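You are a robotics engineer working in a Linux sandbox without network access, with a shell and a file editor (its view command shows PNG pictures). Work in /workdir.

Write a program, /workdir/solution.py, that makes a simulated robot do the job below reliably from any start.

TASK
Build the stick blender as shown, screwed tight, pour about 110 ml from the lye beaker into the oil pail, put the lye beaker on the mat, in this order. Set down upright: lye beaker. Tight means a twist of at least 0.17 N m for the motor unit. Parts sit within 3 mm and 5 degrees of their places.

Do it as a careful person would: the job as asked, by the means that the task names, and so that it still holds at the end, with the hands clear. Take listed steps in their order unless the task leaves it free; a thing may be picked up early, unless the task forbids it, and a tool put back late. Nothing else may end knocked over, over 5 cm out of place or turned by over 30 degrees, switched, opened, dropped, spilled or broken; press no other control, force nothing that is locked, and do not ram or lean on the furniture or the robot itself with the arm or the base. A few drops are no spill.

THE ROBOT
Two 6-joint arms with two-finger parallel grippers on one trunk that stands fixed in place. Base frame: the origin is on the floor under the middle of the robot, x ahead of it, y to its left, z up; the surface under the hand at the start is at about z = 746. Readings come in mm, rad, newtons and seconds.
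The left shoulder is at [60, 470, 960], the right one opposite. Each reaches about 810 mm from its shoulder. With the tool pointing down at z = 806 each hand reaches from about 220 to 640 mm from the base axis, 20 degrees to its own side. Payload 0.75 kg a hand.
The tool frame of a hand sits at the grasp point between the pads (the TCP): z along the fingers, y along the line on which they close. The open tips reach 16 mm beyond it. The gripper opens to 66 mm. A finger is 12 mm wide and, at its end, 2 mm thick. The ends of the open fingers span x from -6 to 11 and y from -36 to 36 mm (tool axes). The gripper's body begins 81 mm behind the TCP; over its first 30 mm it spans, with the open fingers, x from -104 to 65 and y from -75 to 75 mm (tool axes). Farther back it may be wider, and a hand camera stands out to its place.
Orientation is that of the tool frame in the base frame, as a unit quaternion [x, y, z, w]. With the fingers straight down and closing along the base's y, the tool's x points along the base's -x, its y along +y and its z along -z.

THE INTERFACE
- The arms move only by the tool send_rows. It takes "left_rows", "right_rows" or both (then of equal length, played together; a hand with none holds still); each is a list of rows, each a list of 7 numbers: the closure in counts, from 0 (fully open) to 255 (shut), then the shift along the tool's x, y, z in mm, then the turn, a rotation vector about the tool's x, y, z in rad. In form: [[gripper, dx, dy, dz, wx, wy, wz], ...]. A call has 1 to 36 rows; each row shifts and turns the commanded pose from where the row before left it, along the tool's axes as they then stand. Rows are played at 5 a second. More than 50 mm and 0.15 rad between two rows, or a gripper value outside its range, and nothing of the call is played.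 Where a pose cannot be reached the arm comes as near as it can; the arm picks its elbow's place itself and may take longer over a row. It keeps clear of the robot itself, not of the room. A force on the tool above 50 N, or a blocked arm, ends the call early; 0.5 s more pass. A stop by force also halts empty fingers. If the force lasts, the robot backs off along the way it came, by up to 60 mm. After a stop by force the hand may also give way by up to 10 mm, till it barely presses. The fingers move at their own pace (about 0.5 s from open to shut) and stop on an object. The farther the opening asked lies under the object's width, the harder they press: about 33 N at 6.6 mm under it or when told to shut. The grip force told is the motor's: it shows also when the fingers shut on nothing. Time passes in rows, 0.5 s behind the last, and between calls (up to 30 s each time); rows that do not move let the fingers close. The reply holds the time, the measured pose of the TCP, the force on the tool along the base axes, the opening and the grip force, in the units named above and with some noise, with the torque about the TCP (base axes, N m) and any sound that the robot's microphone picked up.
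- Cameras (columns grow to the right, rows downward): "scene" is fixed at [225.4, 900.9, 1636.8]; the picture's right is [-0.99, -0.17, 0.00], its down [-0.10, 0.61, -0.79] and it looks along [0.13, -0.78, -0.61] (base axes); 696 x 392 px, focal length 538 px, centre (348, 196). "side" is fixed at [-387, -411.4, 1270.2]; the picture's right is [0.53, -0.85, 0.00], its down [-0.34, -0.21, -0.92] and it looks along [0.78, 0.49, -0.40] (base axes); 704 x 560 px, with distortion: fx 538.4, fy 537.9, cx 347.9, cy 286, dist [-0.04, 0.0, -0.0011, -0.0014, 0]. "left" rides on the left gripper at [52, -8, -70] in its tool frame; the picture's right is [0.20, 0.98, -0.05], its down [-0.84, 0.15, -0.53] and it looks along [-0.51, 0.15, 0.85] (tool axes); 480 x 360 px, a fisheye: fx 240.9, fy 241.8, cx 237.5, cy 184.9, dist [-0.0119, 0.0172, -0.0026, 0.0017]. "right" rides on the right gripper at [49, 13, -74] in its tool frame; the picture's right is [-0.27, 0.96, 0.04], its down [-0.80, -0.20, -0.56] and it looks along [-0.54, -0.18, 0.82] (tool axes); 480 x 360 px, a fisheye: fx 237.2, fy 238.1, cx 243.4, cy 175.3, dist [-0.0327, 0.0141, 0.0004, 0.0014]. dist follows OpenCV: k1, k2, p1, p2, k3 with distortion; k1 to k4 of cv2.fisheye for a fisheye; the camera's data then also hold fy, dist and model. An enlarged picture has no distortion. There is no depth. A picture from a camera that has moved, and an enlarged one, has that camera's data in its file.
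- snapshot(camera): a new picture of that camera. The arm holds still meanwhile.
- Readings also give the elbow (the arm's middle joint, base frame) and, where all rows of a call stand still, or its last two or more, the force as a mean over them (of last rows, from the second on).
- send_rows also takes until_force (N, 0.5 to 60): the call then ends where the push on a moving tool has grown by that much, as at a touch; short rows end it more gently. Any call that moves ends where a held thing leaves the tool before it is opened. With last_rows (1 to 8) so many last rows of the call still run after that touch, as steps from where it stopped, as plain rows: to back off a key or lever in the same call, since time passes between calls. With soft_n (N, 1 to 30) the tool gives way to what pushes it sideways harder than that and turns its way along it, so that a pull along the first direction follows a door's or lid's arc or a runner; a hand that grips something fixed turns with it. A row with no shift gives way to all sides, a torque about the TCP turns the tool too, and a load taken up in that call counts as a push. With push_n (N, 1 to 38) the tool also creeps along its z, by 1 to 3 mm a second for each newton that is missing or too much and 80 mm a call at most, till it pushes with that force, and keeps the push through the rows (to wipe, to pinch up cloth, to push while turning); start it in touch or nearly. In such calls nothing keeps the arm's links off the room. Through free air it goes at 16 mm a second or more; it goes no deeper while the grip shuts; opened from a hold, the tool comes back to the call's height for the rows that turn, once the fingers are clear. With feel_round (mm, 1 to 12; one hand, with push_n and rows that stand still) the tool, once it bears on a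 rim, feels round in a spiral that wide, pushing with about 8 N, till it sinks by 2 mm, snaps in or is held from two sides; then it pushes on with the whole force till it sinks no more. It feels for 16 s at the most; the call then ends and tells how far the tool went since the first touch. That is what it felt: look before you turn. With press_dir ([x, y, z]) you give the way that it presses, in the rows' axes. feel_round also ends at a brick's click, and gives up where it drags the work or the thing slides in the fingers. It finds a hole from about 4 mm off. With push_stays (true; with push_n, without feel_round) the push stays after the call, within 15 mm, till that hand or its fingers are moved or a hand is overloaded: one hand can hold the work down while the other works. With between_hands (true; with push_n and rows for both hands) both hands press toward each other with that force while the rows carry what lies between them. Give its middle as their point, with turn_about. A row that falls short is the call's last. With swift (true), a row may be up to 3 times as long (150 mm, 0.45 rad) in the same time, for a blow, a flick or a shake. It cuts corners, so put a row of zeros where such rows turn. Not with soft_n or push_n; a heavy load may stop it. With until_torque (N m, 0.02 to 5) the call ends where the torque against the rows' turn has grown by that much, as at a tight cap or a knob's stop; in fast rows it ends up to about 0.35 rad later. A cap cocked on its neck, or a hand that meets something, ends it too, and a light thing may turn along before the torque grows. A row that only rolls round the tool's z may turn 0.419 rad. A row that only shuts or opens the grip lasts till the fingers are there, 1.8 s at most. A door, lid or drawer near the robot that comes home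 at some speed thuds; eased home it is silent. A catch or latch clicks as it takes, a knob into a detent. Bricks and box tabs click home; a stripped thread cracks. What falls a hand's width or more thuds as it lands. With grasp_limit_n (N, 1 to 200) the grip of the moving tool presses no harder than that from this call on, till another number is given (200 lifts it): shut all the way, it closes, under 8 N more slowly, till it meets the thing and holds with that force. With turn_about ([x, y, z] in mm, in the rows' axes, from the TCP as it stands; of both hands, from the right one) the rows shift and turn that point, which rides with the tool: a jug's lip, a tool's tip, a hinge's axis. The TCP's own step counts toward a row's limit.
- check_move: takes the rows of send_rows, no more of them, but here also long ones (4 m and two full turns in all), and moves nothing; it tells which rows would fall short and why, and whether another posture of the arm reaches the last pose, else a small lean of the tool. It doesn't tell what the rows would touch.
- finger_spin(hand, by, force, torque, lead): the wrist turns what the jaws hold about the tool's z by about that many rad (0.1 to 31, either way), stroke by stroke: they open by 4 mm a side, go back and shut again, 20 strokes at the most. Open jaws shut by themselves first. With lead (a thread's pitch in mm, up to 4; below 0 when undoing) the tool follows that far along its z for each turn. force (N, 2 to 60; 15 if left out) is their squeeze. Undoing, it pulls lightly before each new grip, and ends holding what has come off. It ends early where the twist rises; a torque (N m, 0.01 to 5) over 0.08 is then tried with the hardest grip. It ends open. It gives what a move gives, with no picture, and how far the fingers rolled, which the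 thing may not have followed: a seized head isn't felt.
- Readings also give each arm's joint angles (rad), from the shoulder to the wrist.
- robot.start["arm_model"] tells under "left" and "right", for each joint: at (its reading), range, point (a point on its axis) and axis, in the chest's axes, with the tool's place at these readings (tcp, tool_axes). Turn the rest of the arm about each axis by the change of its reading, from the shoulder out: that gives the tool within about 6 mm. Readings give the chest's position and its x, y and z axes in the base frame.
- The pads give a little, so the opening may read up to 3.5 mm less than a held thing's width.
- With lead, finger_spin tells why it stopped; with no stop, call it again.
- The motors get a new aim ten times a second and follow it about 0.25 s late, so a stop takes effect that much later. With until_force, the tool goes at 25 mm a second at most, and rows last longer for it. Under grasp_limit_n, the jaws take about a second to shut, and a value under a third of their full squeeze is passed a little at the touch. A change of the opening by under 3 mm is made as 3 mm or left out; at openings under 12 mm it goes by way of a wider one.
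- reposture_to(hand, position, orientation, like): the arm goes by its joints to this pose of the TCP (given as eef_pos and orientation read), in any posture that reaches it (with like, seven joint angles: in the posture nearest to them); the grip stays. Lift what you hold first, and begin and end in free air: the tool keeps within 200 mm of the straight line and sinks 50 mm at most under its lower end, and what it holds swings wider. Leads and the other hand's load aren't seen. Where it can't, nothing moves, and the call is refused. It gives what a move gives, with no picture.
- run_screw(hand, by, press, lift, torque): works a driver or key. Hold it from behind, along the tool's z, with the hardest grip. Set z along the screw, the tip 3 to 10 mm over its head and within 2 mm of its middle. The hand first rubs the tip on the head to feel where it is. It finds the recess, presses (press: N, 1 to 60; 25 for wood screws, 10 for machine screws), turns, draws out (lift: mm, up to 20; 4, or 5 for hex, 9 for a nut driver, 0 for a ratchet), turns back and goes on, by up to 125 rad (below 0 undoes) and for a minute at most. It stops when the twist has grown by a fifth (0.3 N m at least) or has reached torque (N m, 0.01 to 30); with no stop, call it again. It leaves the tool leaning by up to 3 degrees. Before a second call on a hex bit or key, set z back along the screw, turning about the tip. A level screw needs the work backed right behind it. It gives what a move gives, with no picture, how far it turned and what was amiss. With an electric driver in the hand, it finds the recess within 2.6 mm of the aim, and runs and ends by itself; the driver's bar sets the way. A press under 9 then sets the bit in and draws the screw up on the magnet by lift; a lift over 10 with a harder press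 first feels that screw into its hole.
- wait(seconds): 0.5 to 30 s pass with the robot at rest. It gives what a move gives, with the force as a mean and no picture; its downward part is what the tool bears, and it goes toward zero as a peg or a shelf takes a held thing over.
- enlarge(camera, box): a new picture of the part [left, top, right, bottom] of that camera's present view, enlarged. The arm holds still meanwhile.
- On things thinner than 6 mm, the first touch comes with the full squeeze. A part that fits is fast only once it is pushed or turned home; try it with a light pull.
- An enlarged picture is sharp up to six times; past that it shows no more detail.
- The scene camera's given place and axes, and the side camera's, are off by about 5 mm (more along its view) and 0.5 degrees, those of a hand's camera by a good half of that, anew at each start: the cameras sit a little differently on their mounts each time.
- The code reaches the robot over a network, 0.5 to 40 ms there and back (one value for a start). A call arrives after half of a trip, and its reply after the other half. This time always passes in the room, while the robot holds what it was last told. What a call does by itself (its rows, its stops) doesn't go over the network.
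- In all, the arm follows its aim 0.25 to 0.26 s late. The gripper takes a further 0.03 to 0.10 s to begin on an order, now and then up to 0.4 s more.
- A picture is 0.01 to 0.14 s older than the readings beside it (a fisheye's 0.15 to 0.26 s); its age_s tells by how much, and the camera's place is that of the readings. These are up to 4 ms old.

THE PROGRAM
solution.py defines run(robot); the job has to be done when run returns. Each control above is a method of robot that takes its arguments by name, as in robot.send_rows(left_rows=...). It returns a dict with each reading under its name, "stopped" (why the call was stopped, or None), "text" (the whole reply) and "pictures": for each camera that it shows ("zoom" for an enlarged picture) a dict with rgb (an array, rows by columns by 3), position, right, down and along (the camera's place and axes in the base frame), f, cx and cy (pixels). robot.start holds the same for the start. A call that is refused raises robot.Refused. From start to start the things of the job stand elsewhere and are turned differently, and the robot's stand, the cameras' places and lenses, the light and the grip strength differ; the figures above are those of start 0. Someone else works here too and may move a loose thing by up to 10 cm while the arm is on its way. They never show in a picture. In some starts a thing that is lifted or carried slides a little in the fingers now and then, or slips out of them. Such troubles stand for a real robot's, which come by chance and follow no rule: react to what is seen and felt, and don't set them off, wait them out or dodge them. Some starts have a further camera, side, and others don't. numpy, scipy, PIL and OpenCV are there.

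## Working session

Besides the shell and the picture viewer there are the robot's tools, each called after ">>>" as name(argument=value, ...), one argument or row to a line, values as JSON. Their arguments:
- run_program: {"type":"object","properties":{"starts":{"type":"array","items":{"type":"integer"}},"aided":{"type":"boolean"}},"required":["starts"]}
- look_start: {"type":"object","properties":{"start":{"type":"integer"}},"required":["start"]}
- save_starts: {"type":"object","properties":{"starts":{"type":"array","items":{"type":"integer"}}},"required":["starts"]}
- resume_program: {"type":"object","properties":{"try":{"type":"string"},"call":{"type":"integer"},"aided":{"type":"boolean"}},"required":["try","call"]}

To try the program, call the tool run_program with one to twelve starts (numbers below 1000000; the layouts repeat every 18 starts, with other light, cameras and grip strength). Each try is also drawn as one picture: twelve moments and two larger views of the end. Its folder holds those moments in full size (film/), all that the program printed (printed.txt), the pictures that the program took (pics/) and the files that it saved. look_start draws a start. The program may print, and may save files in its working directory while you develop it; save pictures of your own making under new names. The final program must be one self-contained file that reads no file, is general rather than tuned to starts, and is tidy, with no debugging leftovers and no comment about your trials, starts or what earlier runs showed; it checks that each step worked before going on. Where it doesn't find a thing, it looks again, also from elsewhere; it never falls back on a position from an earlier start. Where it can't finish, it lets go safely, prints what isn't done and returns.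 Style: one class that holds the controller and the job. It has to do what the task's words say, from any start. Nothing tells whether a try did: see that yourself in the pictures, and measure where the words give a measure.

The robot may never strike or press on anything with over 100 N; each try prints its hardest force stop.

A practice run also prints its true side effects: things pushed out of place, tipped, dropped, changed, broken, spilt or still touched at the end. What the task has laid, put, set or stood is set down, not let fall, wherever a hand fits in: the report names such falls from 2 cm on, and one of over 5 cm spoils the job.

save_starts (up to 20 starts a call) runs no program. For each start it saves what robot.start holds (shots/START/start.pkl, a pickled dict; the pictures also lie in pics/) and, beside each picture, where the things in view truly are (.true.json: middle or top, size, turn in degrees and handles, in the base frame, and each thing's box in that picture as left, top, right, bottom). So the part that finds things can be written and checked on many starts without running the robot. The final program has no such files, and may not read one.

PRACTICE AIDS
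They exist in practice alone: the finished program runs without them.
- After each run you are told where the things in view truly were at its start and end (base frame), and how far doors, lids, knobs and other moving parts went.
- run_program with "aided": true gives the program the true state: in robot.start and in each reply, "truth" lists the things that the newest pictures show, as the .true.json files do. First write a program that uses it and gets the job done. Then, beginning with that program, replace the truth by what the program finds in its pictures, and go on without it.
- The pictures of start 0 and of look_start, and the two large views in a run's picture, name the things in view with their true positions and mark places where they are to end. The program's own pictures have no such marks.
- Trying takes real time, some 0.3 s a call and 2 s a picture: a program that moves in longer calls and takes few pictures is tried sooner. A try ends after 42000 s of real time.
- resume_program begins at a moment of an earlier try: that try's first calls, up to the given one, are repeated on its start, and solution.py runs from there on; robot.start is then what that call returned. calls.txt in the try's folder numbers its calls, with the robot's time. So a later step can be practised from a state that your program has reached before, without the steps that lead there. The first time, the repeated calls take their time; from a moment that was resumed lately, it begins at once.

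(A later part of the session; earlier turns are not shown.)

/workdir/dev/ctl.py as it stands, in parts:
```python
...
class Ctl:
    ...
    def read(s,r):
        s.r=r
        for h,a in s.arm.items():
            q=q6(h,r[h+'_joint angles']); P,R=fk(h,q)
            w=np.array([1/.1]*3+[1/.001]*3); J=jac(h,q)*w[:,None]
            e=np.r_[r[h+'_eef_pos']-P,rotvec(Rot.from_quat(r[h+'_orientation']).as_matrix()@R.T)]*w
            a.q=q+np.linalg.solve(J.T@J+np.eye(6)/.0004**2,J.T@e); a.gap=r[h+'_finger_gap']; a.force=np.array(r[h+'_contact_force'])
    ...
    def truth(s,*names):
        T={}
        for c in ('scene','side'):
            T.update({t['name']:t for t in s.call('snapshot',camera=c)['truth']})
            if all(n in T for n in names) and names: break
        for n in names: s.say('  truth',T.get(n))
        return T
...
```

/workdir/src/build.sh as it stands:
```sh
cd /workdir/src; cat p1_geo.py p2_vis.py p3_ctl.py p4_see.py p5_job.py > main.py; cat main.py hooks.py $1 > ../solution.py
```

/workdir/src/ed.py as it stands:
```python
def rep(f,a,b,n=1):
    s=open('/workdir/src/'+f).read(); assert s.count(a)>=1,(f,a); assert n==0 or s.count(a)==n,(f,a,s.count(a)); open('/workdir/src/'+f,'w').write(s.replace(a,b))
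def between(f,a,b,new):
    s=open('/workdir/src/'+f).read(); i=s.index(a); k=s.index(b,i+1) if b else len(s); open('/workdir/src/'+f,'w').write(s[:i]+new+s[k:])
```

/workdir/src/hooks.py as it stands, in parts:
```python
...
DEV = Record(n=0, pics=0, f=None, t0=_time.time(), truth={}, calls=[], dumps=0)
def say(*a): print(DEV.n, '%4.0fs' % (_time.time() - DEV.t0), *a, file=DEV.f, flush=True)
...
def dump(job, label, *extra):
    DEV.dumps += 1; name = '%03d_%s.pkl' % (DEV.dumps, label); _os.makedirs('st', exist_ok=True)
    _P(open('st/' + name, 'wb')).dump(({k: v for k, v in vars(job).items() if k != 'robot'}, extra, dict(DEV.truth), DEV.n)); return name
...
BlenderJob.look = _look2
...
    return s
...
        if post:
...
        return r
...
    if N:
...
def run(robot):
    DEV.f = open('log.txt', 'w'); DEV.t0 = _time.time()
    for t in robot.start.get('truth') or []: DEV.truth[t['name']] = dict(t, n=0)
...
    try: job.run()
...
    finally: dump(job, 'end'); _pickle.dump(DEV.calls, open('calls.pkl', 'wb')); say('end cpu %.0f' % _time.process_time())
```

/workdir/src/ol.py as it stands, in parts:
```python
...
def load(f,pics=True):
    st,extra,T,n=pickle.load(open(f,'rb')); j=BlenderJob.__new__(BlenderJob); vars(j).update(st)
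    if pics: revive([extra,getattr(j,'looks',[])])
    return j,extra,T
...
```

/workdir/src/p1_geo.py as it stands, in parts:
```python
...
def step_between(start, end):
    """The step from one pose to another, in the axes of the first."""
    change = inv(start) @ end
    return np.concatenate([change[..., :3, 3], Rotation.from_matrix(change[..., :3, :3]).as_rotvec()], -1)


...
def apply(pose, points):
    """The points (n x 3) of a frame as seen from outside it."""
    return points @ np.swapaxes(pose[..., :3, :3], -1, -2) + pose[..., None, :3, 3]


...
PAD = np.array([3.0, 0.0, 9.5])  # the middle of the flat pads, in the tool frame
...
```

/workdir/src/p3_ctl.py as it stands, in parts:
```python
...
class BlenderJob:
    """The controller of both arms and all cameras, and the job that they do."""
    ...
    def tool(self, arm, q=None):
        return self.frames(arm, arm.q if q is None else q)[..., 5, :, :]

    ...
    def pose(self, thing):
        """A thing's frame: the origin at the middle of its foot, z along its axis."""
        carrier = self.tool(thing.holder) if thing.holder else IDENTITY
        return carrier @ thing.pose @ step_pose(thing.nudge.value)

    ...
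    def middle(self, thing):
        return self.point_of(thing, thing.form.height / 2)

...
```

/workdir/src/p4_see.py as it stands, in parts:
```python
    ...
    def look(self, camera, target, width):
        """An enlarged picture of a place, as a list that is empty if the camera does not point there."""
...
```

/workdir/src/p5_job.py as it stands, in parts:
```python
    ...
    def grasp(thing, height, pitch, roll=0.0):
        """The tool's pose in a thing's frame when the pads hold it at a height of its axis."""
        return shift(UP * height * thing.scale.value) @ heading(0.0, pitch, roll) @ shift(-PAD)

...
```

```bash
cd /workdir/src && python3 - <<'E'
from ed import *
between('hooks.py','def run(robot):',None,'''NAMES = {'rod': 'beater rod', 'shaft': 'blender shaft', 'coupling': 'drive coupling', 'motor': 'motor unit', 'battery': 'battery pack', 'beaker': 'lye beaker', 'pail': 'oil pail', 'mat': 'mat'}
def _tr(job, t):
    T = DEV.truth.get(NAMES.get(t.name)); R = job.pose(t)
    s = '%s %s tilt %.1f' % (t.name, job.middle(t).round(1), np.degrees(np.arccos(min(1, R[2, 2]))))
    if T and hasattr(job, 'gauge'):
        c = T.get('centre', T.get('top')); w = np.polyval(job.gauge[0], c[0] + 1j * c[1])
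        s += ' | true-est %s tilt %s yaw %s%s' % ((np.array([w.real, w.imag, c[2] - job.gauge[1]]) - job.middle(t)).round(1), T.get('tilt'), T['yaw'], ' OLD' * (T['n'] < DEV.n - 5))
    return s
def _wrap(name, post=None, pre=None, save=False):
    f = getattr(BlenderJob, name, None)
    if f is None: return
    def g(self, *a, **k):
        if save: d = dump(self, name, *a)
        if pre: say(name, pre(self, *a), d if save else '')
        r = f(self, *a, **k)
        if post:
            s = post(self, r, *a)
            if s: say(' ', name, s, d[:3] if save else '')
        return r
    setattr(BlenderJob, name, g)
def _surveyed(j, r):
    N = [n for n in NAMES if NAMES[n] in DEV.truth]
    if N:
        A = np.array([j.middle(j.things[n])[:2] for n in N]) @ [1, 1j]; B = np.array([DEV.truth[NAMES[n]].get('centre', DEV.truth[NAMES[n]].get('top'))[:2] for n in N]) @ [1, 1j]
        ok = abs(A - B) < 25; j.gauge = np.polyfit(B[ok], A[ok], 1), DEV.truth['oil pail']['foot_top_z'][0]; say('survey errors', abs(np.polyval(j.gauge[0], B) - A).round(1))
    return 'scale %.3f jig %s clarity %s' % (j.kit_scale.value[0], j.middle(j.things['jig'])[:2].round(), np.array([t.clarity for t in j.things.values()]))
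_wrap('survey', _surveyed)
_wrap('mount', pre=lambda j, t: '=========== ' + t.name, save=True)
_wrap('pour_lye', pre=lambda j: '===========', save=True)
_wrap('choose_grasp', lambda j, c, t: '%s cost %.2f pitch %.2f q %s' % (c.arm.name, c.cost, np.arcsin(-c.grasp[2, 2]), c.posture))
_wrap('presence', lambda j, r, t, L, u=0: '%s %.2f/%.2f n=%d' % (t.name, r, t.clarity, len(L)) if len(L) < 12 and (not u or r < .7 * t.clarity) else None, save=True)
_wrap('still_in_place', lambda j, r, a, t, w: _tr(j, t) if w < 300 or not r else None)
_wrap('find_again', lambda j, r, a, t: _tr(j, t))
_wrap('find', lambda j, r, t, L, a: None if len(L) > 30 and r else '%s %s' % (t.name, r), save=True)
_wrap('close_on', lambda j, r, a, w: '%s gap %.1f of %.1f' % (r, a.gap, w) if not r or abs(a.gap + 1.5 - w) > 1 else None)
_wrap('find_in_hand', lambda j, r, t, L: '%.2f n=%d pad at %s' % (r, len(L), apply(inv(t.pose), PAD[None])[0].round(1)), save=True)
_wrap('measure_held', lambda j, r, t, *a: _tr(j, t))
_wrap('lower', lambda j, r, *a: '%.1f' % r)
_wrap('click_home', lambda j, r, a, g: '%s %.1f' % (r, j.tool(a)[2, 3] - g[2, 3]))
_wrap('seating_error', lambda j, r, t: '%s %.2f %s' % (r[0], r[1], _tr(j, t)))
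_wrap('steady_shaft', lambda j, r, a: '%s %s' % (r, a.q))
_wrap('screw_on', pre=lambda j, *a: '', save=True)
_settle = BlenderJob.settle
def _settle2(self, arm, goal, *a, **k):
    n = DEV.n; _settle(self, arm, goal, *a, **k)
    if DEV.n - n > 7: say('  settle took', DEV.n - n, step_between(goal, self.tool(arm)), arm.q)
BlenderJob.settle = _settle2
def _trace(self, turned, rise):
    s = ''
    if DEV.truth and (round(np.degrees(turned)) % 50 == 0 or turned > 5.6):
        self.look(self.cameras['scene'], self.middle(self.things['motor']), 500); m, h = DEV.truth['motor unit'], DEV.truth['blender shaft']
        s = 'motor %s shaft %s rel %s dz %s tilt %s %s' % (m['yaw'], h['yaw'], (m['yaw'] - h['yaw']) % 360, m['centre'][2] - h['centre'][2], m['tilt'], 'OLD' * (h['n'] < DEV.n))
    print('%.0f %.2f' % (np.degrees(turned), rise), *('%.2f' % a.twist for a in self.arms.values()), s, file=open('screw.txt', 'a'))
BlenderJob.trace = _trace
def run(robot):
    DEV.f = open('log.txt', 'w'); DEV.t0 = _time.time()
    for t in robot.start.get('truth') or []: DEV.truth[t['name']] = dict(t, n=0)
    if robot.start.get('t', 1) > 0:
        job = BlenderJob.__new__(BlenderJob); st, _, DEV.truth, DEV.n = _pickle.load(open(open('/workdir/src/resume.txt').read().strip(), 'rb')); vars(job).update(st, robot=robot)
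    else: job = BlenderJob(robot)
    try: job.run()
    except BaseException: say(''.join(_tb.format_exc().splitlines(True)[-9:])); raise SystemError('see log') from None
    finally: dump(job, 'end'); _pickle.dump(DEV.calls, open('calls.pkl', 'wb')); say('end cpu %.0f' % _time.process_time())
''')
rep('hooks.py',"; raise SystemError('see log') from None","")
E
sh build.sh
```

```text
(no output)
```

>>> run_program(
  starts=[19,23,26,32],
  aided=true,
)

```text
start 19: the program ran to its end; ended at 420 s after 332 calls; force stops 0; side effects: sb shaft is still touched; picture: runs/027_start19/film.png
truly, at the start (base frame, mm): beater rod middle [362.0, 162.0, 802.0], turned -54.0 degrees; blender shaft middle [550.0, 207.0, 799.0], turned 136.0 degrees; drive coupling middle [339.0, 218.0, 744.0], turned -132.0 degrees; motor unit middle [289.0, 417.0, 760.0], turned -110.0 degrees; battery pack middle [354.0, -10.0, 757.0], turned 135.0 degrees; lye beaker middle [409.0, -335.0, 782.0], turned 10.0 degrees; oil pail middle [388.0, -202.0, 782.0], turned 98.0 degrees; mat top [522.0, -365.0, 738.0], turned -84.0 degrees
truly, at the end (base frame, mm): beater rod middle [465.0, 46.0, 755.0], turned -173.0 degrees; blender shaft middle [467.0, -19.0, 976.0], turned 114.0 degrees; drive coupling middle [339.0, 218.0, 744.0], turned -132.0 degrees; motor unit middle [289.0, 417.0, 760.0], turned -110.0 degrees; battery pack middle [354.0, -10.0, 757.0], turned 135.0 degrees; lye beaker middle [409.0, -335.0, 782.0], turned 10.0 degrees; oil pail middle [388.0, -202.0, 782.0], turned 98.0 degrees; mat top [522.0, -365.0, 738.0], turned -84.0 degrees; leaflet middle [777.0, -38.0, 871.0], turned -83.0 degrees

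start 23: the program ran to its end; ended at 473 s after 386 calls; force stops 0; side effects: sb motor is still touched; picture: runs/027_start23/film.png
truly, at the start (base frame, mm): beater rod middle [547.0, 163.0, 819.0], turned 12.0 degrees; blender shaft middle [377.0, 418.0, 816.0], turned 173.0 degrees; drive coupling middle [287.0, 57.0, 753.0], turned -41.0 degrees; motor unit middle [352.0, 179.0, 771.0], turned 25.0 degrees; battery pack middle [435.0, 297.0, 768.0], turned 42.0 degrees; lye beaker middle [378.0, -345.0, 790.0], turned 168.0 degrees; oil pail middle [521.0, -45.0, 790.0], turned -96.0 degrees; mat top [541.0, -260.0, 746.0], turned -76.0 degrees
truly, at the end (base frame, mm): beater rod middle [439.0, 76.0, 844.0], turned 125.0 degrees; blender shaft middle [439.0, 75.0, 833.0], turned -108.0 degrees; drive coupling middle [439.0, 76.0, 921.0], turned 26.0 degrees; motor unit middle [438.0, 77.0, 1013.0], turned -151.0 degrees; battery pack middle [435.0, 297.0, 768.0], turned 42.0 degrees; lye beaker middle [378.0, -345.0, 790.0], turned 168.0 degrees; oil pail middle [521.0, -45.0, 790.0], turned -96.0 degrees; mat top [541.0, -260.0, 746.0], turned -76.0 degrees; leaflet middle [752.0, 86.0, 866.0], turned -69.0 degrees

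start 26: the program ran to its end; ended at 21 s after 29 calls; force stops 0; side effects: none; picture: runs/027_start26/film.png
truly, at the start (base frame, mm): beater rod middle [270.0, 173.0, 824.0], turned 81.0 degrees; blender shaft middle [222.0, 299.0, 821.0], turned 151.0 degrees; drive coupling middle [345.0, 517.0, 758.0], turned 26.0 degrees; motor unit middle [321.0, 320.0, 776.0], turned 86.0 degrees; battery pack middle [478.0, 336.0, 773.0], turned -147.0 degrees; lye beaker middle [373.0, -148.0, 795.0], turned -110.0 degrees; oil pail middle [453.0, 34.0, 795.0], turned 20.0 degrees; mat top [521.0, -146.0, 750.0], turned -79.0 degrees
truly, at the end (base frame, mm): beater rod middle [270.0, 173.0, 824.0], turned 81.0 degrees; blender shaft middle [222.0, 299.0, 821.0], turned 151.0 degrees; drive coupling middle [345.0, 517.0, 758.0], turned 26.0 degrees; motor unit middle [321.0, 320.0, 776.0], turned 86.0 degrees; battery pack middle [478.0, 336.0, 773.0], turned -147.0 degrees; lye beaker middle [373.0, -148.0, 795.0], turned -110.0 degrees; oil pail middle [453.0, 34.0, 795.0], turned 20.0 degrees; mat top [521.0, -146.0, 750.0], turned -79.0 degrees; leaflet middle [680.0, 158.0, 871.0], turned -79.0 degrees

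start 32: the program ran to its end; ended at 668 s after 527 calls; force stops 0; side effects: none; picture: runs/027_start32/film.png
truly, at the start (base frame, mm): beater rod middle [270.0, 454.0, 816.0], turned 175.0 degrees; blender shaft middle [406.0, 525.0, 813.0], turned 83.0 degrees; drive coupling middle [331.0, 481.0, 757.0], turned -30.0 degrees; motor unit middle [297.0, 326.0, 773.0], turned -55.0 degrees; battery pack middle [411.0, 415.0, 770.0], turned 110.0 degrees; lye beaker middle [352.0, -39.0, 795.0], turned -94.0 degrees; oil pail middle [554.0, 76.0, 795.0], turned 6.0 degrees; mat top [567.0, -91.0, 750.0], turned -75.0 degrees; leaflet middle [728.0, 309.0, 880.0], turned -73.0 degrees
truly, at the end (base frame, mm): beater rod middle [459.0, 242.0, 839.0], turned -27.0 degrees; blender shaft middle [458.0, 242.0, 829.0], turned -2.0 degrees; drive coupling middle [459.0, 242.0, 909.0], turned -70.0 degrees; motor unit middle [458.0, 242.0, 942.0], turned 111.0 degrees; battery pack middle [458.0, 242.0, 1015.0], turned 90.0 degrees; lye beaker middle [352.0, -39.0, 795.0], turned -94.0 degrees; oil pail middle [554.0, 76.0, 795.0], turned 6.0 degrees; mat top [567.0, -91.0, 750.0], turned -75.0 degrees
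```

```bash
cd /workdir; cut -c1-170 runs/027_start19/log.txt; for s in 23 26 32; do echo; tail -n 7 runs/027_start$s/log.txt | cut -c1-170; done
```

```text
90  115s survey errors [0.5 0.3 0.7 0.5 0.4 0.6 0.5 0.3]
90  115s   survey scale 0.922 jig [473. -16.] clarity [0.72 0.67 0.7  0.56 0.64 0.6  0.63 0.62 0.67 0.27] 
90  115s mount =========== rod 020_mount.pkl
90  116s   choose_grasp left cost 0.27 pitch 0.90 q [-1.1   0.42  1.64  0.6   1.36 -2.04] 
96  133s   presence rod 0.59/0.62 n=3 023
101  136s   presence rod 0.62/0.62 n=3 027
101  136s   still_in_place rod [368.2 165.7  67.3] tilt 0.0 | true-est [ 0.5 -1.2 -0.3] tilt 0 yaw -54.0 
120  161s   find_in_hand 0.46 n=4 pad at [  7.3  -0.1 130.3] 029
120  161s   measure_held rod [470.3 -12.4  78.7] tilt 2.8 | true-est [-1.1 -2.5 29.3] tilt 2 yaw 176.0 
126  166s   find_in_hand 0.39 n=4 pad at [  2.    0.3 114.8] 030
126  166s   measure_held rod [474.1 -13.1 131.3] tilt 9.2 | true-est [-1.  -7.8  8.7] tilt 4 yaw 176.0 
134  175s   lower -5.2 
143  181s   seating_error [ 0.74 -1.16 -0.34] 0.06 rod [473.9 -17.1  89.1] tilt 0.0 | true-est [ -6.6  73.2 -69.1] tilt 105 yaw -173.0 
147  188s mount =========== shaft 031_mount.pkl
147  188s   choose_grasp left cost 0.50 pitch 0.60 q [-0.14  0.57  1.74  1.69 -0.8  -1.04] 
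152  193s   presence shaft 0.62/0.64 n=2 032
157  196s   presence shaft 0.61/0.64 n=3 034
157  196s   still_in_place shaft [558.3 208.6  64.6] tilt 0.0 | true-est [-1.4  0.3 -0.6] tilt 0 yaw 136.0 
180  221s   find_in_hand 0.33 n=4 pad at [ 3.4 -0.3 64.8] 036
180  221s   measure_held shaft [472.4 -16.6 237.2] tilt 0.4 | true-est [-0.3 -1.2 -0.2] tilt 0 yaw 115.0 
201  247s   lower 22.9 
207  254s   find_in_hand 0.42 n=4 pad at [ 1.1  0.5 63.6] 037
207  254s   measure_held shaft [472.4 -19.3 243.3] tilt 0.4 | true-est [-0.3 -0.6 -0.3] tilt 0 yaw 114.0 
229  281s   lower 22.2 
235  288s   find_in_hand 0.43 n=4 pad at [ 0.8  0.8 63.6] 038
235  288s   measure_held shaft [473.3 -17.9 237.6] tilt 0.5 | true-est [-0.1 -1.  -0.6] tilt 0 yaw 114.0 
255  313s   lower 21.3 
261  320s   find_in_hand 0.41 n=4 pad at [ 0.8  0.8 63.5] 039
261  320s   measure_held shaft [472.7 -16.9 236.4] tilt 0.3 | true-est [-0.6 -0.9 -0.4] tilt 0 yaw 114.0 
281  345s   lower 21.3 
287  353s   find_in_hand 0.44 n=4 pad at [ 0.8  1.1 63.7] 040
287  353s   measure_held shaft [473.2 -19.3 235.7] tilt 0.3 | true-est [-0.1 -0.6  0.3] tilt 0 yaw 114.0 
306  375s   lower 21.0 
312  382s   find_in_hand 0.42 n=4 pad at [ 0.9  1.  63.8] 041
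312  383s   measure_held shaft [476.8 -17.3 236. ] tilt 0.1 | true-est [-0.6 -0.6  0. ] tilt 0 yaw 114.0 
331  409s   lower 20.2 
332  413s     self.mount(self.things[name])
    ~~~~~~~~~~^^^^^^^^^^^^^^^^^^^
  File "solution.py", line 1383, in g
    r = f(self, *a, **k)
  File "solution.py", line 1259, in mount
    goal = self.set_on(arm, thing)
  File "solution.py", line 1245, in set_on
    raise RuntimeError(f"the {thing.name} does not go into its seat")
RuntimeError: the shaft does not go into its seat

332  413s end cpu 40

  File "solution.py", line 1259, in mount
    goal = self.set_on(arm, thing)
  File "solution.py", line 1245, in set_on
    raise RuntimeError(f"the {thing.name} does not go into its seat")
RuntimeError: the motor does not go into its seat

386  441s end cpu 46

    self.go(arm, self.raised(arm, goal))
    ~~~~~~~^^^^^^^^^^^^^^^^^^^^^^^^^^^^^
  File "solution.py", line 695, in go
    raise RuntimeError(f"the {arm.name} arm does not get where it is sent")
RuntimeError: the left arm does not get where it is sent

29   19s end cpu 1

503  587s   find_in_hand 0.54 n=4 pad at [ 0.3 -0.1 27.5] 060
503  587s   measure_held battery [457.7 243.7 295.5] tilt 0.8 | true-est [ 0.7 -1.3  0.5] tilt 1 yaw 90.0 
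512  597s   lower 1.2 
514  600s    !! send_rows None ['heard: snap']
516  602s   click_home True 0.5 
525  609s   seating_error [-0.08  0.01  0.58] 0.66 battery [452.6 243.2 267.9] tilt 0.1 | true-est [-0.2 -0.8  0.1] tilt 0 yaw 90.0 
527  616s end cpu 46
```

```bash
cd /workdir/src && wc -l *.py && cat p1_geo.py p2_vis.py
```

```text
     4 ed.py
    27 fake.py
    92 hooks.py
  1339 main.py
    19 o1.py
    19 o2.py
    49 ol.py
   185 p1_geo.py
   215 p2_vis.py
   328 p3_ctl.py
   351 p4_see.py
   260 p5_job.py
     5 x1.py
  2893 total
"""Builds the stick blender in its jig, pours lye into the oil pail and sets the beaker on the mat.

The arms and cameras are first calibrated against the things on the table. Each thing is then found,
followed and checked by fitting its outline to the edges in several pictures.

Lengths are in mm, angles in rad, forces in N. Poses are 4 x 4 matrices, and most helpers take whole
stacks of them. The world frame is the robot's base frame, raised to the table top.
"""
import itertools
from types import SimpleNamespace as Record

import cv2
import numpy as np
from numpy.linalg import inv, norm
from scipy.sparse.csgraph import dijkstra
from scipy.spatial.transform import Rotation

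# ---------------------------------------------------------------------------------------- geometry

X, Y, Z = 0, 1, 2
UP = np.array([0.0, 0.0, 1.0])
IDENTITY = np.eye(4)


def unit(vectors):
    return vectors / (norm(vectors, axis=-1, keepdims=True) + 1e-12)


def turn(axis, angle):
    i, j = (axis + 1) % 3, (axis + 2) % 3
    pose = np.zeros(np.shape(angle) + (4, 4)) + IDENTITY
    pose[..., i, i] = pose[..., j, j] = np.cos(angle)
    pose[..., j, i] = np.sin(angle)
    pose[..., i, j] = -np.sin(angle)
    return pose


def shift(offset):
    pose = np.zeros(np.shape(offset)[:-1] + (4, 4)) + IDENTITY
    pose[..., :3, 3] = offset
    return pose


def step_pose(step):
    """The pose of a step, which is a shift followed by a rotation vector."""
    pose = shift(step[..., :3])
    pose[..., :3, :3] = Rotation.from_rotvec(step[..., 3:]).as_matrix()
    return pose


def step_between(start, end):
    """The step from one pose to another, in the axes of the first."""
    change = inv(start) @ end
    return np.concatenate([change[..., :3, 3], Rotation.from_matrix(change[..., :3, :3]).as_rotvec()], -1)


def poses_between(start, end, shares):
    return start @ step_pose(np.outer(shares, step_between(start, end)))


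def apply(pose, points):
    """The points (n x 3) of a frame as seen from outside it."""
    return points @ np.swapaxes(pose[..., :3, :3], -1, -2) + pose[..., None, :3, 3]


def place(pose):
    return pose[..., :3, 3]


def heading(azimuth, pitch, roll=0.0):
    """A tool that points along the azimuth and down by the pitch; with no roll its camera is below it."""
    return turn(Z, azimuth) @ turn(Y, np.pi / 2 + pitch) @ turn(Z, roll)


def grid(*axes):
    """All combinations of the values, as one array for each axis."""
    return [values.ravel() for values in np.meshgrid(*axes, indexing="ij")]


def balls_apart(centres, radii, others, other_radii):
    """The least distance between two sets of balls."""
    squares = (centres ** 2).sum(-1)[..., None] + (others ** 2).sum(-1)[..., None, :] - 2 * centres @ np.swapaxes(others, -1, -2)
    return (np.sqrt(abs(squares)) - radii[:, None] - other_radii).min((-1, -2))


def unknown(spread, expected=0.0):
    """Numbers to be estimated, with what is expected of them beforehand."""
    spread = np.array(spread, float)
    return Record(value=expected + 0 * spread, expected=expected + 0 * spread, spread=spread)


# --------------------------------------------------------------------------------------- the robot

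SHOULDERS = {"left": np.array([60.0, 470.0, 960.0]), "right": np.array([60.0, -470.0, 960.0])}
UPPER_ARM, FOREARM, HAND, ELBOW_KINK = 305.85, 300.0, 199.7, 0.19595
JOINT_AXES = [Z, Y, Y, Z, Y, Z]
JOINT_LOW = np.array([-1.75, -1.1, 0.45, -2.9, -1.72, -2.9])
JOINT_HIGH = np.array([1.75, 1.19, 2.8, 2.9, 1.95, 2.9])
LINK_WEIGHTS = [(1, 7.85, [0, 0, 199]), (2, 7.36, [0, 0, 180]), (5, 7.36, [-15, 0, -115])]
SOFTNESS = np.array([5, 3.7, 1.6, 12, 8, 10]) * 1e-3  # how far a joint trails its aim, per N m
FRICTION = np.array([3.5, 11.5, 7, 3, 4, 4.5]) * 1e-3  # how far it trails by friction
LOADED_FRICTION = np.array([0, 1.2, 0, 0, 0, 0]) * 1e-3  # the same, per N m
OPENING = 66.0
PAD = np.array([3.0, 0.0, 9.5])  # the middle of the flat pads, in the tool frame
PLATFORM = np.array([[-400, -700, 790], [181, 700, 836]])  # two corners, in the base frame


def body_balls():
    """Balls that cover an arm: link, centre in that link's frame, radius, and the jaw that carries them."""
    balls = [(0, 0, 0, -95, 75, 0)]
    balls += [(1, -0.2 * z, 0, z, 42, 0) for z in range(0, 300, 48)]
    balls += [(2, 0, 0, z, 48 if z < 100 else 36, 0) for z in range(0, 301, 43)]
    balls += [(4, 0, 0, z, 33, 0) for z in (35, 70)]
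    balls += [(5, x, y, -81, 20, 0) for x in (-12, 12) for y in (-62, -31, 0, 31, 62)]
    balls += [(5, -42, 0, -120, 28, 0), (5, -82, 0, -124, 33, 0), (5, 53, 0, -79, 22, 0)]
    finger = [(4.5, 3, 14.5, 5), (6, 4, 7, 5), (0, 4, 7, 5), (2, 6, -2, 9), (6, 10, -15, 9), (-4, 10, -15, 9),
              (7, 14, -31, 12), (-7, 14, -31, 12), (15, 16, -51, 15), (-11, 16, -51, 15)]
    balls += [(5, x, y * jaw, z, radius, jaw) for jaw in (-1, 1) for x, y, z, radius in finger]
    balls = np.array(balls, float)
    return Record(link=balls[:, 0].astype(int), centre=balls[:, 1:4], radius=balls[:, 4], jaw=balls[:, 5])


BODY = body_balls()


def link_frames(q):
    """The frames of the six links, seen from the shoulder; the last is the tool's."""
    frames = [turn(Z, q[..., 0])]
    frames.append(frames[-1] @ turn(Y, q[..., 1] + ELBOW_KINK))
    frames.append(frames[-1] @ shift(UP * UPPER_ARM) @ turn(Y, q[..., 2] - ELBOW_KINK))
    frames.append(frames[-1] @ shift(UP * FOREARM) @ turn(Z, q[..., 3]))
    frames.append(frames[-1] @ turn(Y, q[..., 4]))
    frames.append(frames[-1] @ shift(UP * HAND) @ turn(Z, q[..., 5]))
    return np.stack(frames, -3)


def tool_frame(q):
    return link_frames(q)[..., 5, :, :]


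def joints_for(tool, bend):
    """The joints that give a tool frame, with the wrist bent to the side of bend; NaN out of reach."""
    x, y, z = np.moveaxis(place(tool) - HAND * tool[..., :3, Z], -1, 0)
    cosine = (x * x + y * y + z * z - UPPER_ARM ** 2 - FOREARM ** 2) / (2 * UPPER_ARM * FOREARM)
    elbow = np.arccos(np.where(abs(cosine) < 1, cosine, np.nan))
    waist = np.arctan2(y, x)
    lean = np.arctan2(np.hypot(x, y), z) - np.arctan2(FOREARM * np.sin(elbow), UPPER_ARM + FOREARM * cosine)
    wrist = turn(Y, -lean - elbow) @ turn(Z, -waist) @ tool
    return np.stack([waist, lean - ELBOW_KINK, elbow + ELBOW_KINK,
                     np.arctan2(bend * wrist[..., Y, Z], bend * wrist[..., X, Z]),
                     bend * np.arccos(np.clip(wrist[..., Z, Z], -1, 1)),
                     np.arctan2(bend * wrist[..., Z, Y], -bend * wrist[..., Z, X])], -1)


def joint_axes(frames):
    return np.stack([frames[..., joint, :3, axis] for joint, axis in enumerate(JOINT_AXES)], -2)


def torques(frames, force, link=5, point=(0, 0, 0)):
    """What a force on a point of a link puts on the joints, in N m."""
    levers = apply(frames[..., link, :, :], np.array([point])) - place(frames)
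    moments = levers @ np.cross(np.eye(3), force)
    return (joint_axes(frames) * moments).sum(-1) * (np.arange(6) <= link) / 1000


def weight_torques(q, load):
    frames = link_frames(q)
    return sum(torques(frames, -UP * weight, link, point) for link, weight, point in LINK_WEIGHTS + [(5, load, PAD)])


def read_joints(reply, hand):
    """The joints of a reply, refined by its finer reading of the TCP."""
    mirror = -np.sign(SHOULDERS[hand][Y])
    q = np.delete(reply[hand + "_joint angles"], 2) * [mirror, 1, 1, mirror, 1, mirror]
    frames = link_frames(q)
    rates = np.cross(joint_axes(frames), place(frames[5]) - place(frames))
    miss = reply[hand + "_eef_pos"] - SHOULDERS[hand] - place(frames[5])
    return q + np.linalg.solve(rates @ rates.T + 250 ** 2 * np.eye(6), rates @ miss)


def strain(q):
    """How awkward a posture is: small in mid-range, infinite past a limit or with the wrist straight."""
    spare = np.concatenate([q - JOINT_LOW, JOINT_HIGH - q, abs(q[..., 4:5]) - 0.3], -1)
    return np.where((spare > 0).all(-1), (np.maximum(1 - spare / 0.35, 0) ** 2).sum(-1), np.inf)


# -------------------------------------------------------------------------------------- the things

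RING, WALL = 1, 2  # a corner of a profile shows as a circle; the wall above it shows as a contour


def shape(profile=(), slab=None):
    """A body of revolution (rows of radius, height, marks) and/or a slab (half width, half depth, height)."""
    profile = np.array(profile, float).reshape(-1, 3)
    corners = np.vstack([profile[:, :2]] + ([] if slab is None else [[np.hypot(*slab[:2]), slab[2]]]))
    return Record(profile=profile, slab=None if slab is None else np.array(slab, float),
                  radius=corners[:, 0].max(), height=corners[:, 1].max())


SHAPES = {
    "pail": shape([(0, 0, 0), (64, 0, WALL), (74, 95.3, RING), (72, 95.3, 0), (62, 3, 0), (0, 3, 0)]),
    "jig": shape([(38, 16, RING | WALL), (38, 26, RING), (33, 26, RING), (31, 16, 0), (21, 16, WALL), (21, 28, 0),
                  (17.5, 28, 0), (16.5, 24, 0), (0, 24, 0)], slab=(64.8, 64.8, 14.6)),
    "mat": shape(slab=(65, 65, 3)),
    "leaflet": shape(slab=(143, 198, 0.5)),
    "shaft": shape([(28, 0, 0), (30, 0, RING | WALL), (30, 18, RING | WALL), (26, 28, WALL), (12.5, 40, RING | WALL),
                    (12.5, 95, RING | WALL), (26, 124, 0), (26, 128, RING), (18, 128, RING | WALL), (18, 138.5, 0),
                    (16.5, 140, RING), (4.5, 140, RING), (4.5, 120, 0)]),
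    "motor": shape([(0, 14, 0), (19, 14, 0), (19.5, 0, 0), (27, 0, RING | WALL), (27, 13.5, RING | WALL),
                    (27, 125, RING), (19.4, 125, RING), (18, 115, 0), (0, 115, 0)]),
    "battery": shape([(0, 0, 0), (17, 0, 0), (17, 10, 0), (27, 10, RING | WALL), (27, 43, 0), (22, 48, RING),
                      (0, 48, 0)]),
    "rod": shape([(0, 0, 0), (16, 0, 0), (16, 3, RING), (6, 3, 0), (4, 9, WALL), (4, 143.5, RING), (2.3, 146, 0),
                  (0, 146, 0)]),
    "coupling": shape([(0, 0, 0), (9.6, 0, RING | WALL), (9.6, 17.5, 0), (7.6, 20, RING), (0, 20, 0)]),
    "beaker": shape([(25.3, 0, RING | WALL), (28, 95.6, RING)]),
}

LEAFLET_STANCE = shift(UP * 127) @ turn(Y, -1.025)

# How freely a fit may shift and turn a thing along its own axes.
STANDING = (20, 20, 0, 0, 0, 0)
SQUARE = (20, 20, 0, 0, 0, 0.3)
LYING = (0, 20, 20, 0.3, 0, 0)
LEANING = (20, 20, 20, 0.1, 0.1, 0.1)
HELD = (10, 1.5, 10, 0.015, 0.1, 0)
SEATED = (0.8, 0.8, 2, 0.008, 0.008, 0)
FIXED = (0.3, 0.3, 0.3, 0, 0, 0)


def outline(form, eye, spacing):
    """Points on the edges that a shape turns to the eye, and the edges' directions, in the shape's frame."""
    points, directions = [], []

    def add_line(start, end):
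        count = max(2, int(norm(end - start) / spacing))
        points.append(start + np.outer((np.arange(count) + 0.5) / count, end - start))
        directions.append(np.tile(unit(end - start), (count, 1)))

    def spoke(angle):
        return np.stack([np.cos(angle), np.sin(angle), 0 * angle], -1)

    bearing = np.arctan2(eye[Y], eye[X])
    for (radius, z, marks), (next_radius, next_z, _) in zip(form.profile, np.roll(form.profile, -1, 0)):
        if int(marks) & RING:
            angles = bearing + np.linspace(0, 2 * np.pi, max(4, int(2 * np.pi * radius / spacing)), endpoint=False)
            points.append(radius * spoke(angles) + z * UP)
            directions.append(spoke(angles + np.pi / 2))
        if int(marks) & WALL:
            grazing = (radius + (next_radius - radius) / (next_z - z) * (eye[Z] - z)) / (norm(eye[:2]) + 1e-9)
            for side in (-1, 1) if abs(grazing) < 1 else ():
                out = spoke(bearing + side * np.arccos(grazing))
                add_line(radius * out + z * UP, next_radius * out + next_z * UP)
    if form.slab is not None:
        corners = form.slab * [[1, 1, 1], [-1, 1, 1], [-1, -1, 1], [1, -1, 1]]
        for start, end in zip(corners, np.roll(corners, 1, 0)):
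            add_line(start, end)
    points, directions = np.vstack(points), np.vstack(directions)
    shown = ~hides(form, points, eye)
    return points[shown], directions[shown]


def hides(form, points, eye, swell=-0.05):
    """Which of the points a shape hides from the eye; all is given in the shape's frame."""
    rays = unit(eye - points)
    (x, y, z), (dx, dy, dz) = points.T[..., None], rays.T[..., None]
    (radius, low), (next_radius, high) = form.profile[:-1, :2].T, form.profile[1:, :2].T
    high = np.where(high == low, high + 0.05, high)
    slope = (next_radius - radius) / (high - low)
    width = radius + swell + slope * (z - low)
    a, b, c = dx * dx + dy * dy - (slope * dz) ** 2, x * dx + y * dy - width * slope * dz, x * x + y * y - width ** 2
    hidden = np.zeros(len(points), bool)
    with np.errstate(all="ignore"):
        for side in (-1, 1):
            way = (side * np.sqrt(b * b - a * c) - b) / a
            hidden |= ((way > 1.5) & ((z + way * dz - low) * (z + way * dz - high) < 0)).any(1)
        if form.slab is not None:
            faces = np.array([form.slab * [-1, -1, 0] - points, form.slab - points]) / rays
            hidden |= faces.max(0).min(1) > np.maximum(faces.min(0).max(1), 1.5)
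    return hidden


def distance_to(form, points):
    """How far points (in the shape's frame) are from the cylinders and the box that enclose a shape."""
    def beyond(*excess):
        return np.sqrt(sum(np.maximum(part, 0) ** 2 for part in excess)) + np.minimum(np.maximum.reduce(excess), 0)

    x, y, z = np.moveaxis(points, -1, 0)
    across = np.hypot(x, y)
    distances = [beyond(across - max(radius, next_radius), np.maximum(low - z, z - high))
                 for (radius, low, _), (next_radius, high, _) in zip(form.profile, form.profile[1:]) if high > low]
    if form.slab is not None:
        distances.append(beyond(abs(x) - form.slab[X], abs(y) - form.slab[Y], np.maximum(-z, z - form.slab[Z])))
    return np.minimum.reduce(distances)


def behind_balls(points, eye, centres, radii):
    """Which of the points the balls hide from the eye."""
    rays, centres = points - eye, centres - eye
    along = unit(rays) @ centres.T
    inside = (centres ** 2).sum(1) - along ** 2 < radii ** 2
    return (inside & (along > 1.5 * radii) & (along < norm(rays, axis=-1)[..., None])).any(-1)


# ------------------------------------------------------------------------------------ the pictures

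COLOUR_STEP = 0.02  # of the Lab values that a picture keeps
FIELD_LEVELS = 6


def picture_pose(picture):
    pose = shift(picture["position"])
    pose[:3, :3] = Rotation.from_matrix(np.column_stack([picture[axis] for axis in ("right", "down", "along")])).as_matrix()
    return pose


def develop(picture):
    """The colours of an enlarged picture and, from fine to coarse, its fields of edge directions.

    A field holds the doubled angle of the edges' normals as a vector, 127 long at a clear edge.
    """
    colours = cv2.cvtColor(picture["rgb"].astype(np.float32) / 255, cv2.COLOR_RGB2Lab)
    colours = cv2.GaussianBlur(colours, (0, 0), 0.9) * np.float32([1, 1.3, 1.3])
    dx, dy = cv2.Sobel(colours, -1, 1, 0) / 8, cv2.Sobel(colours, -1, 0, 1) / 8
    energy = (dx * dx + dy * dy).sum(2)
    grain = max(0.3, float(np.sqrt(np.median(energy[colours[..., 0] >= np.percentile(colours[..., 0], 30)]))))
    ridge = np.maximum(np.sqrt(energy) - cv2.GaussianBlur(np.sqrt(energy), (0, 0), 3) - grain / 2, 0) ** 2
    sharpness = ridge / (ridge + (grain + 0.15) ** 2) / (energy + 1e-6)
    field = np.dstack([(dx * dx - dy * dy).sum(2), 2 * (dx * dy).sum(2)]) * sharpness[..., None]
    fields = []
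    for level in range(FIELD_LEVELS):
        strong = field * max(2, 1.2 * 2 ** level)
        fields.append((127 * strong / np.sqrt(1 + (strong ** 2).sum(2, keepdims=True))).astype(np.int8))
        field = cv2.pyrDown(field)
    return Record(colours=(colours / COLOUR_STEP).astype(np.int16), fields=fields, grain=grain, focal=picture["f"],
                  centre=np.array([picture["cx"], picture["cy"]]) - 0.5, size=np.array(energy.shape[::-1]))


def project(look, points):
    """The pixels of points that are given in the camera's frame."""
    zoom = look.focal / np.maximum(points[..., Z], 1e-3)
    return np.moveaxis([points[..., X] * zoom + look.centre[0], points[..., Y] * zoom + look.centre[1]], 0, -1)


def in_frame(look, pixels):
    column, row = pixels[..., 0], pixels[..., 1]
    return (column > 3) & (row > 3) & (column < look.size[0] - 4) & (row < look.size[1] - 4)


def edge_normals(look, points, directions):
    along = unit(project(look, points + 0.1 * directions) - project(look, points))
    return along[:, ::-1] * [-1, 1]


def colours_at(look, pixels):
    spots = pixels.reshape(len(pixels), -1, 2).astype(np.float32)
    colours = cv2.remap(look.colours, spots, None, cv2.INTER_LINEAR, borderMode=cv2.BORDER_REPLICATE)
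    return colours.reshape(pixels.shape[:-1] + (3,)) * COLOUR_STEP


def edge_support(look, pixels, normals, blur):
    """From -1 to 1: whether an edge with that normal runs within about blur pixels of each place."""
    level = int(np.clip(np.round(np.log2(blur) + 0.6), 0, FIELD_LEVELS - 1))
    field = look.fields[level]
    column, row = (np.moveaxis(pixels, -1, 0) / 2 ** level + 0.5).astype(int)
    found = field.reshape(-1, 2).take(row * field.shape[1] + column, axis=0, mode="clip")
    nx, ny = normals.T
    return (found[..., 0] * (nx * nx - ny * ny) + found[..., 1] * (2 * nx * ny)) / 127


def nearest_edges(look, pixels, normals, reach):
    """How many pixels along each normal the likeliest edge lies, and how clear it is (0 to 1)."""
    steps = np.arange(-int(2.5 * reach) - 3, int(2.5 * reach) + 4)
    spots = (pixels[:, None, None] + steps[:, None, None] * normals[:, None, None]
             + np.array([-2.0, 0.0, 2.0])[:, None] * (normals[:, ::-1] * [1, -1])[:, None, None])
    strips = colours_at(look, spots)
    across = norm((strips[:, 2:] - strips[:, :-2]).mean(2), axis=2) / 2
    lengthwise = norm(strips[:, 2:-2, 2] - strips[:, 2:-2, 0], axis=2) / 4
    before, middle, after = across[:, :-2], across[:, 1:-1], across[:, 2:]
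    peaks = (middle >= before) & (middle > after) & (middle > 2 * lengthwise)
    clearness = peaks * np.clip(middle / (3 * look.grain) - 0.5, 0, 1)
    best = (np.sqrt(middle) * clearness * np.exp(-0.5 * (steps[2:-2] / reach) ** 2)).argmax(1)
    before, middle, after, clearness = (values[np.arange(len(best)), best] for values in (before, middle, after, clearness))
    return steps[2:-2][best] + np.clip((before - after) / np.minimum(2 * (before + after) - 4 * middle, -1e-6), -0.5, 0.5), clearness


def edge_equations(sight, seen, reach):
    """For each edge point of a sight: how its pixel moves across the edge as the thing shifts and turns in the
    camera's frame, how far it should move, its weight, and how well it lies on an edge (0 to 1)."""
    look = sight.look
    points = apply(seen, sight.points)
    normals = edge_normals(look, points, sight.directions @ seen[:3, :3].T)
    pixels_per_mm = look.focal / points[:, Z]
    reach = np.clip(reach * np.median(pixels_per_mm), 1.2, 25)
    offsets, clearness = nearest_edges(look, project(look, points), normals, reach)
    gradient = np.column_stack([normals, -(normals * points[:, :2]).sum(1) / points[:, Z]]) * pixels_per_mm[:, None]
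    agreement = clearness / (1 + (offsets / (0.7 * reach)) ** 2) ** 2
    variance = 1 + (0.6 * pixels_per_mm) ** 2
    return np.column_stack([gradient, np.cross(points, gradient)]), offsets, agreement / variance, agreement
```

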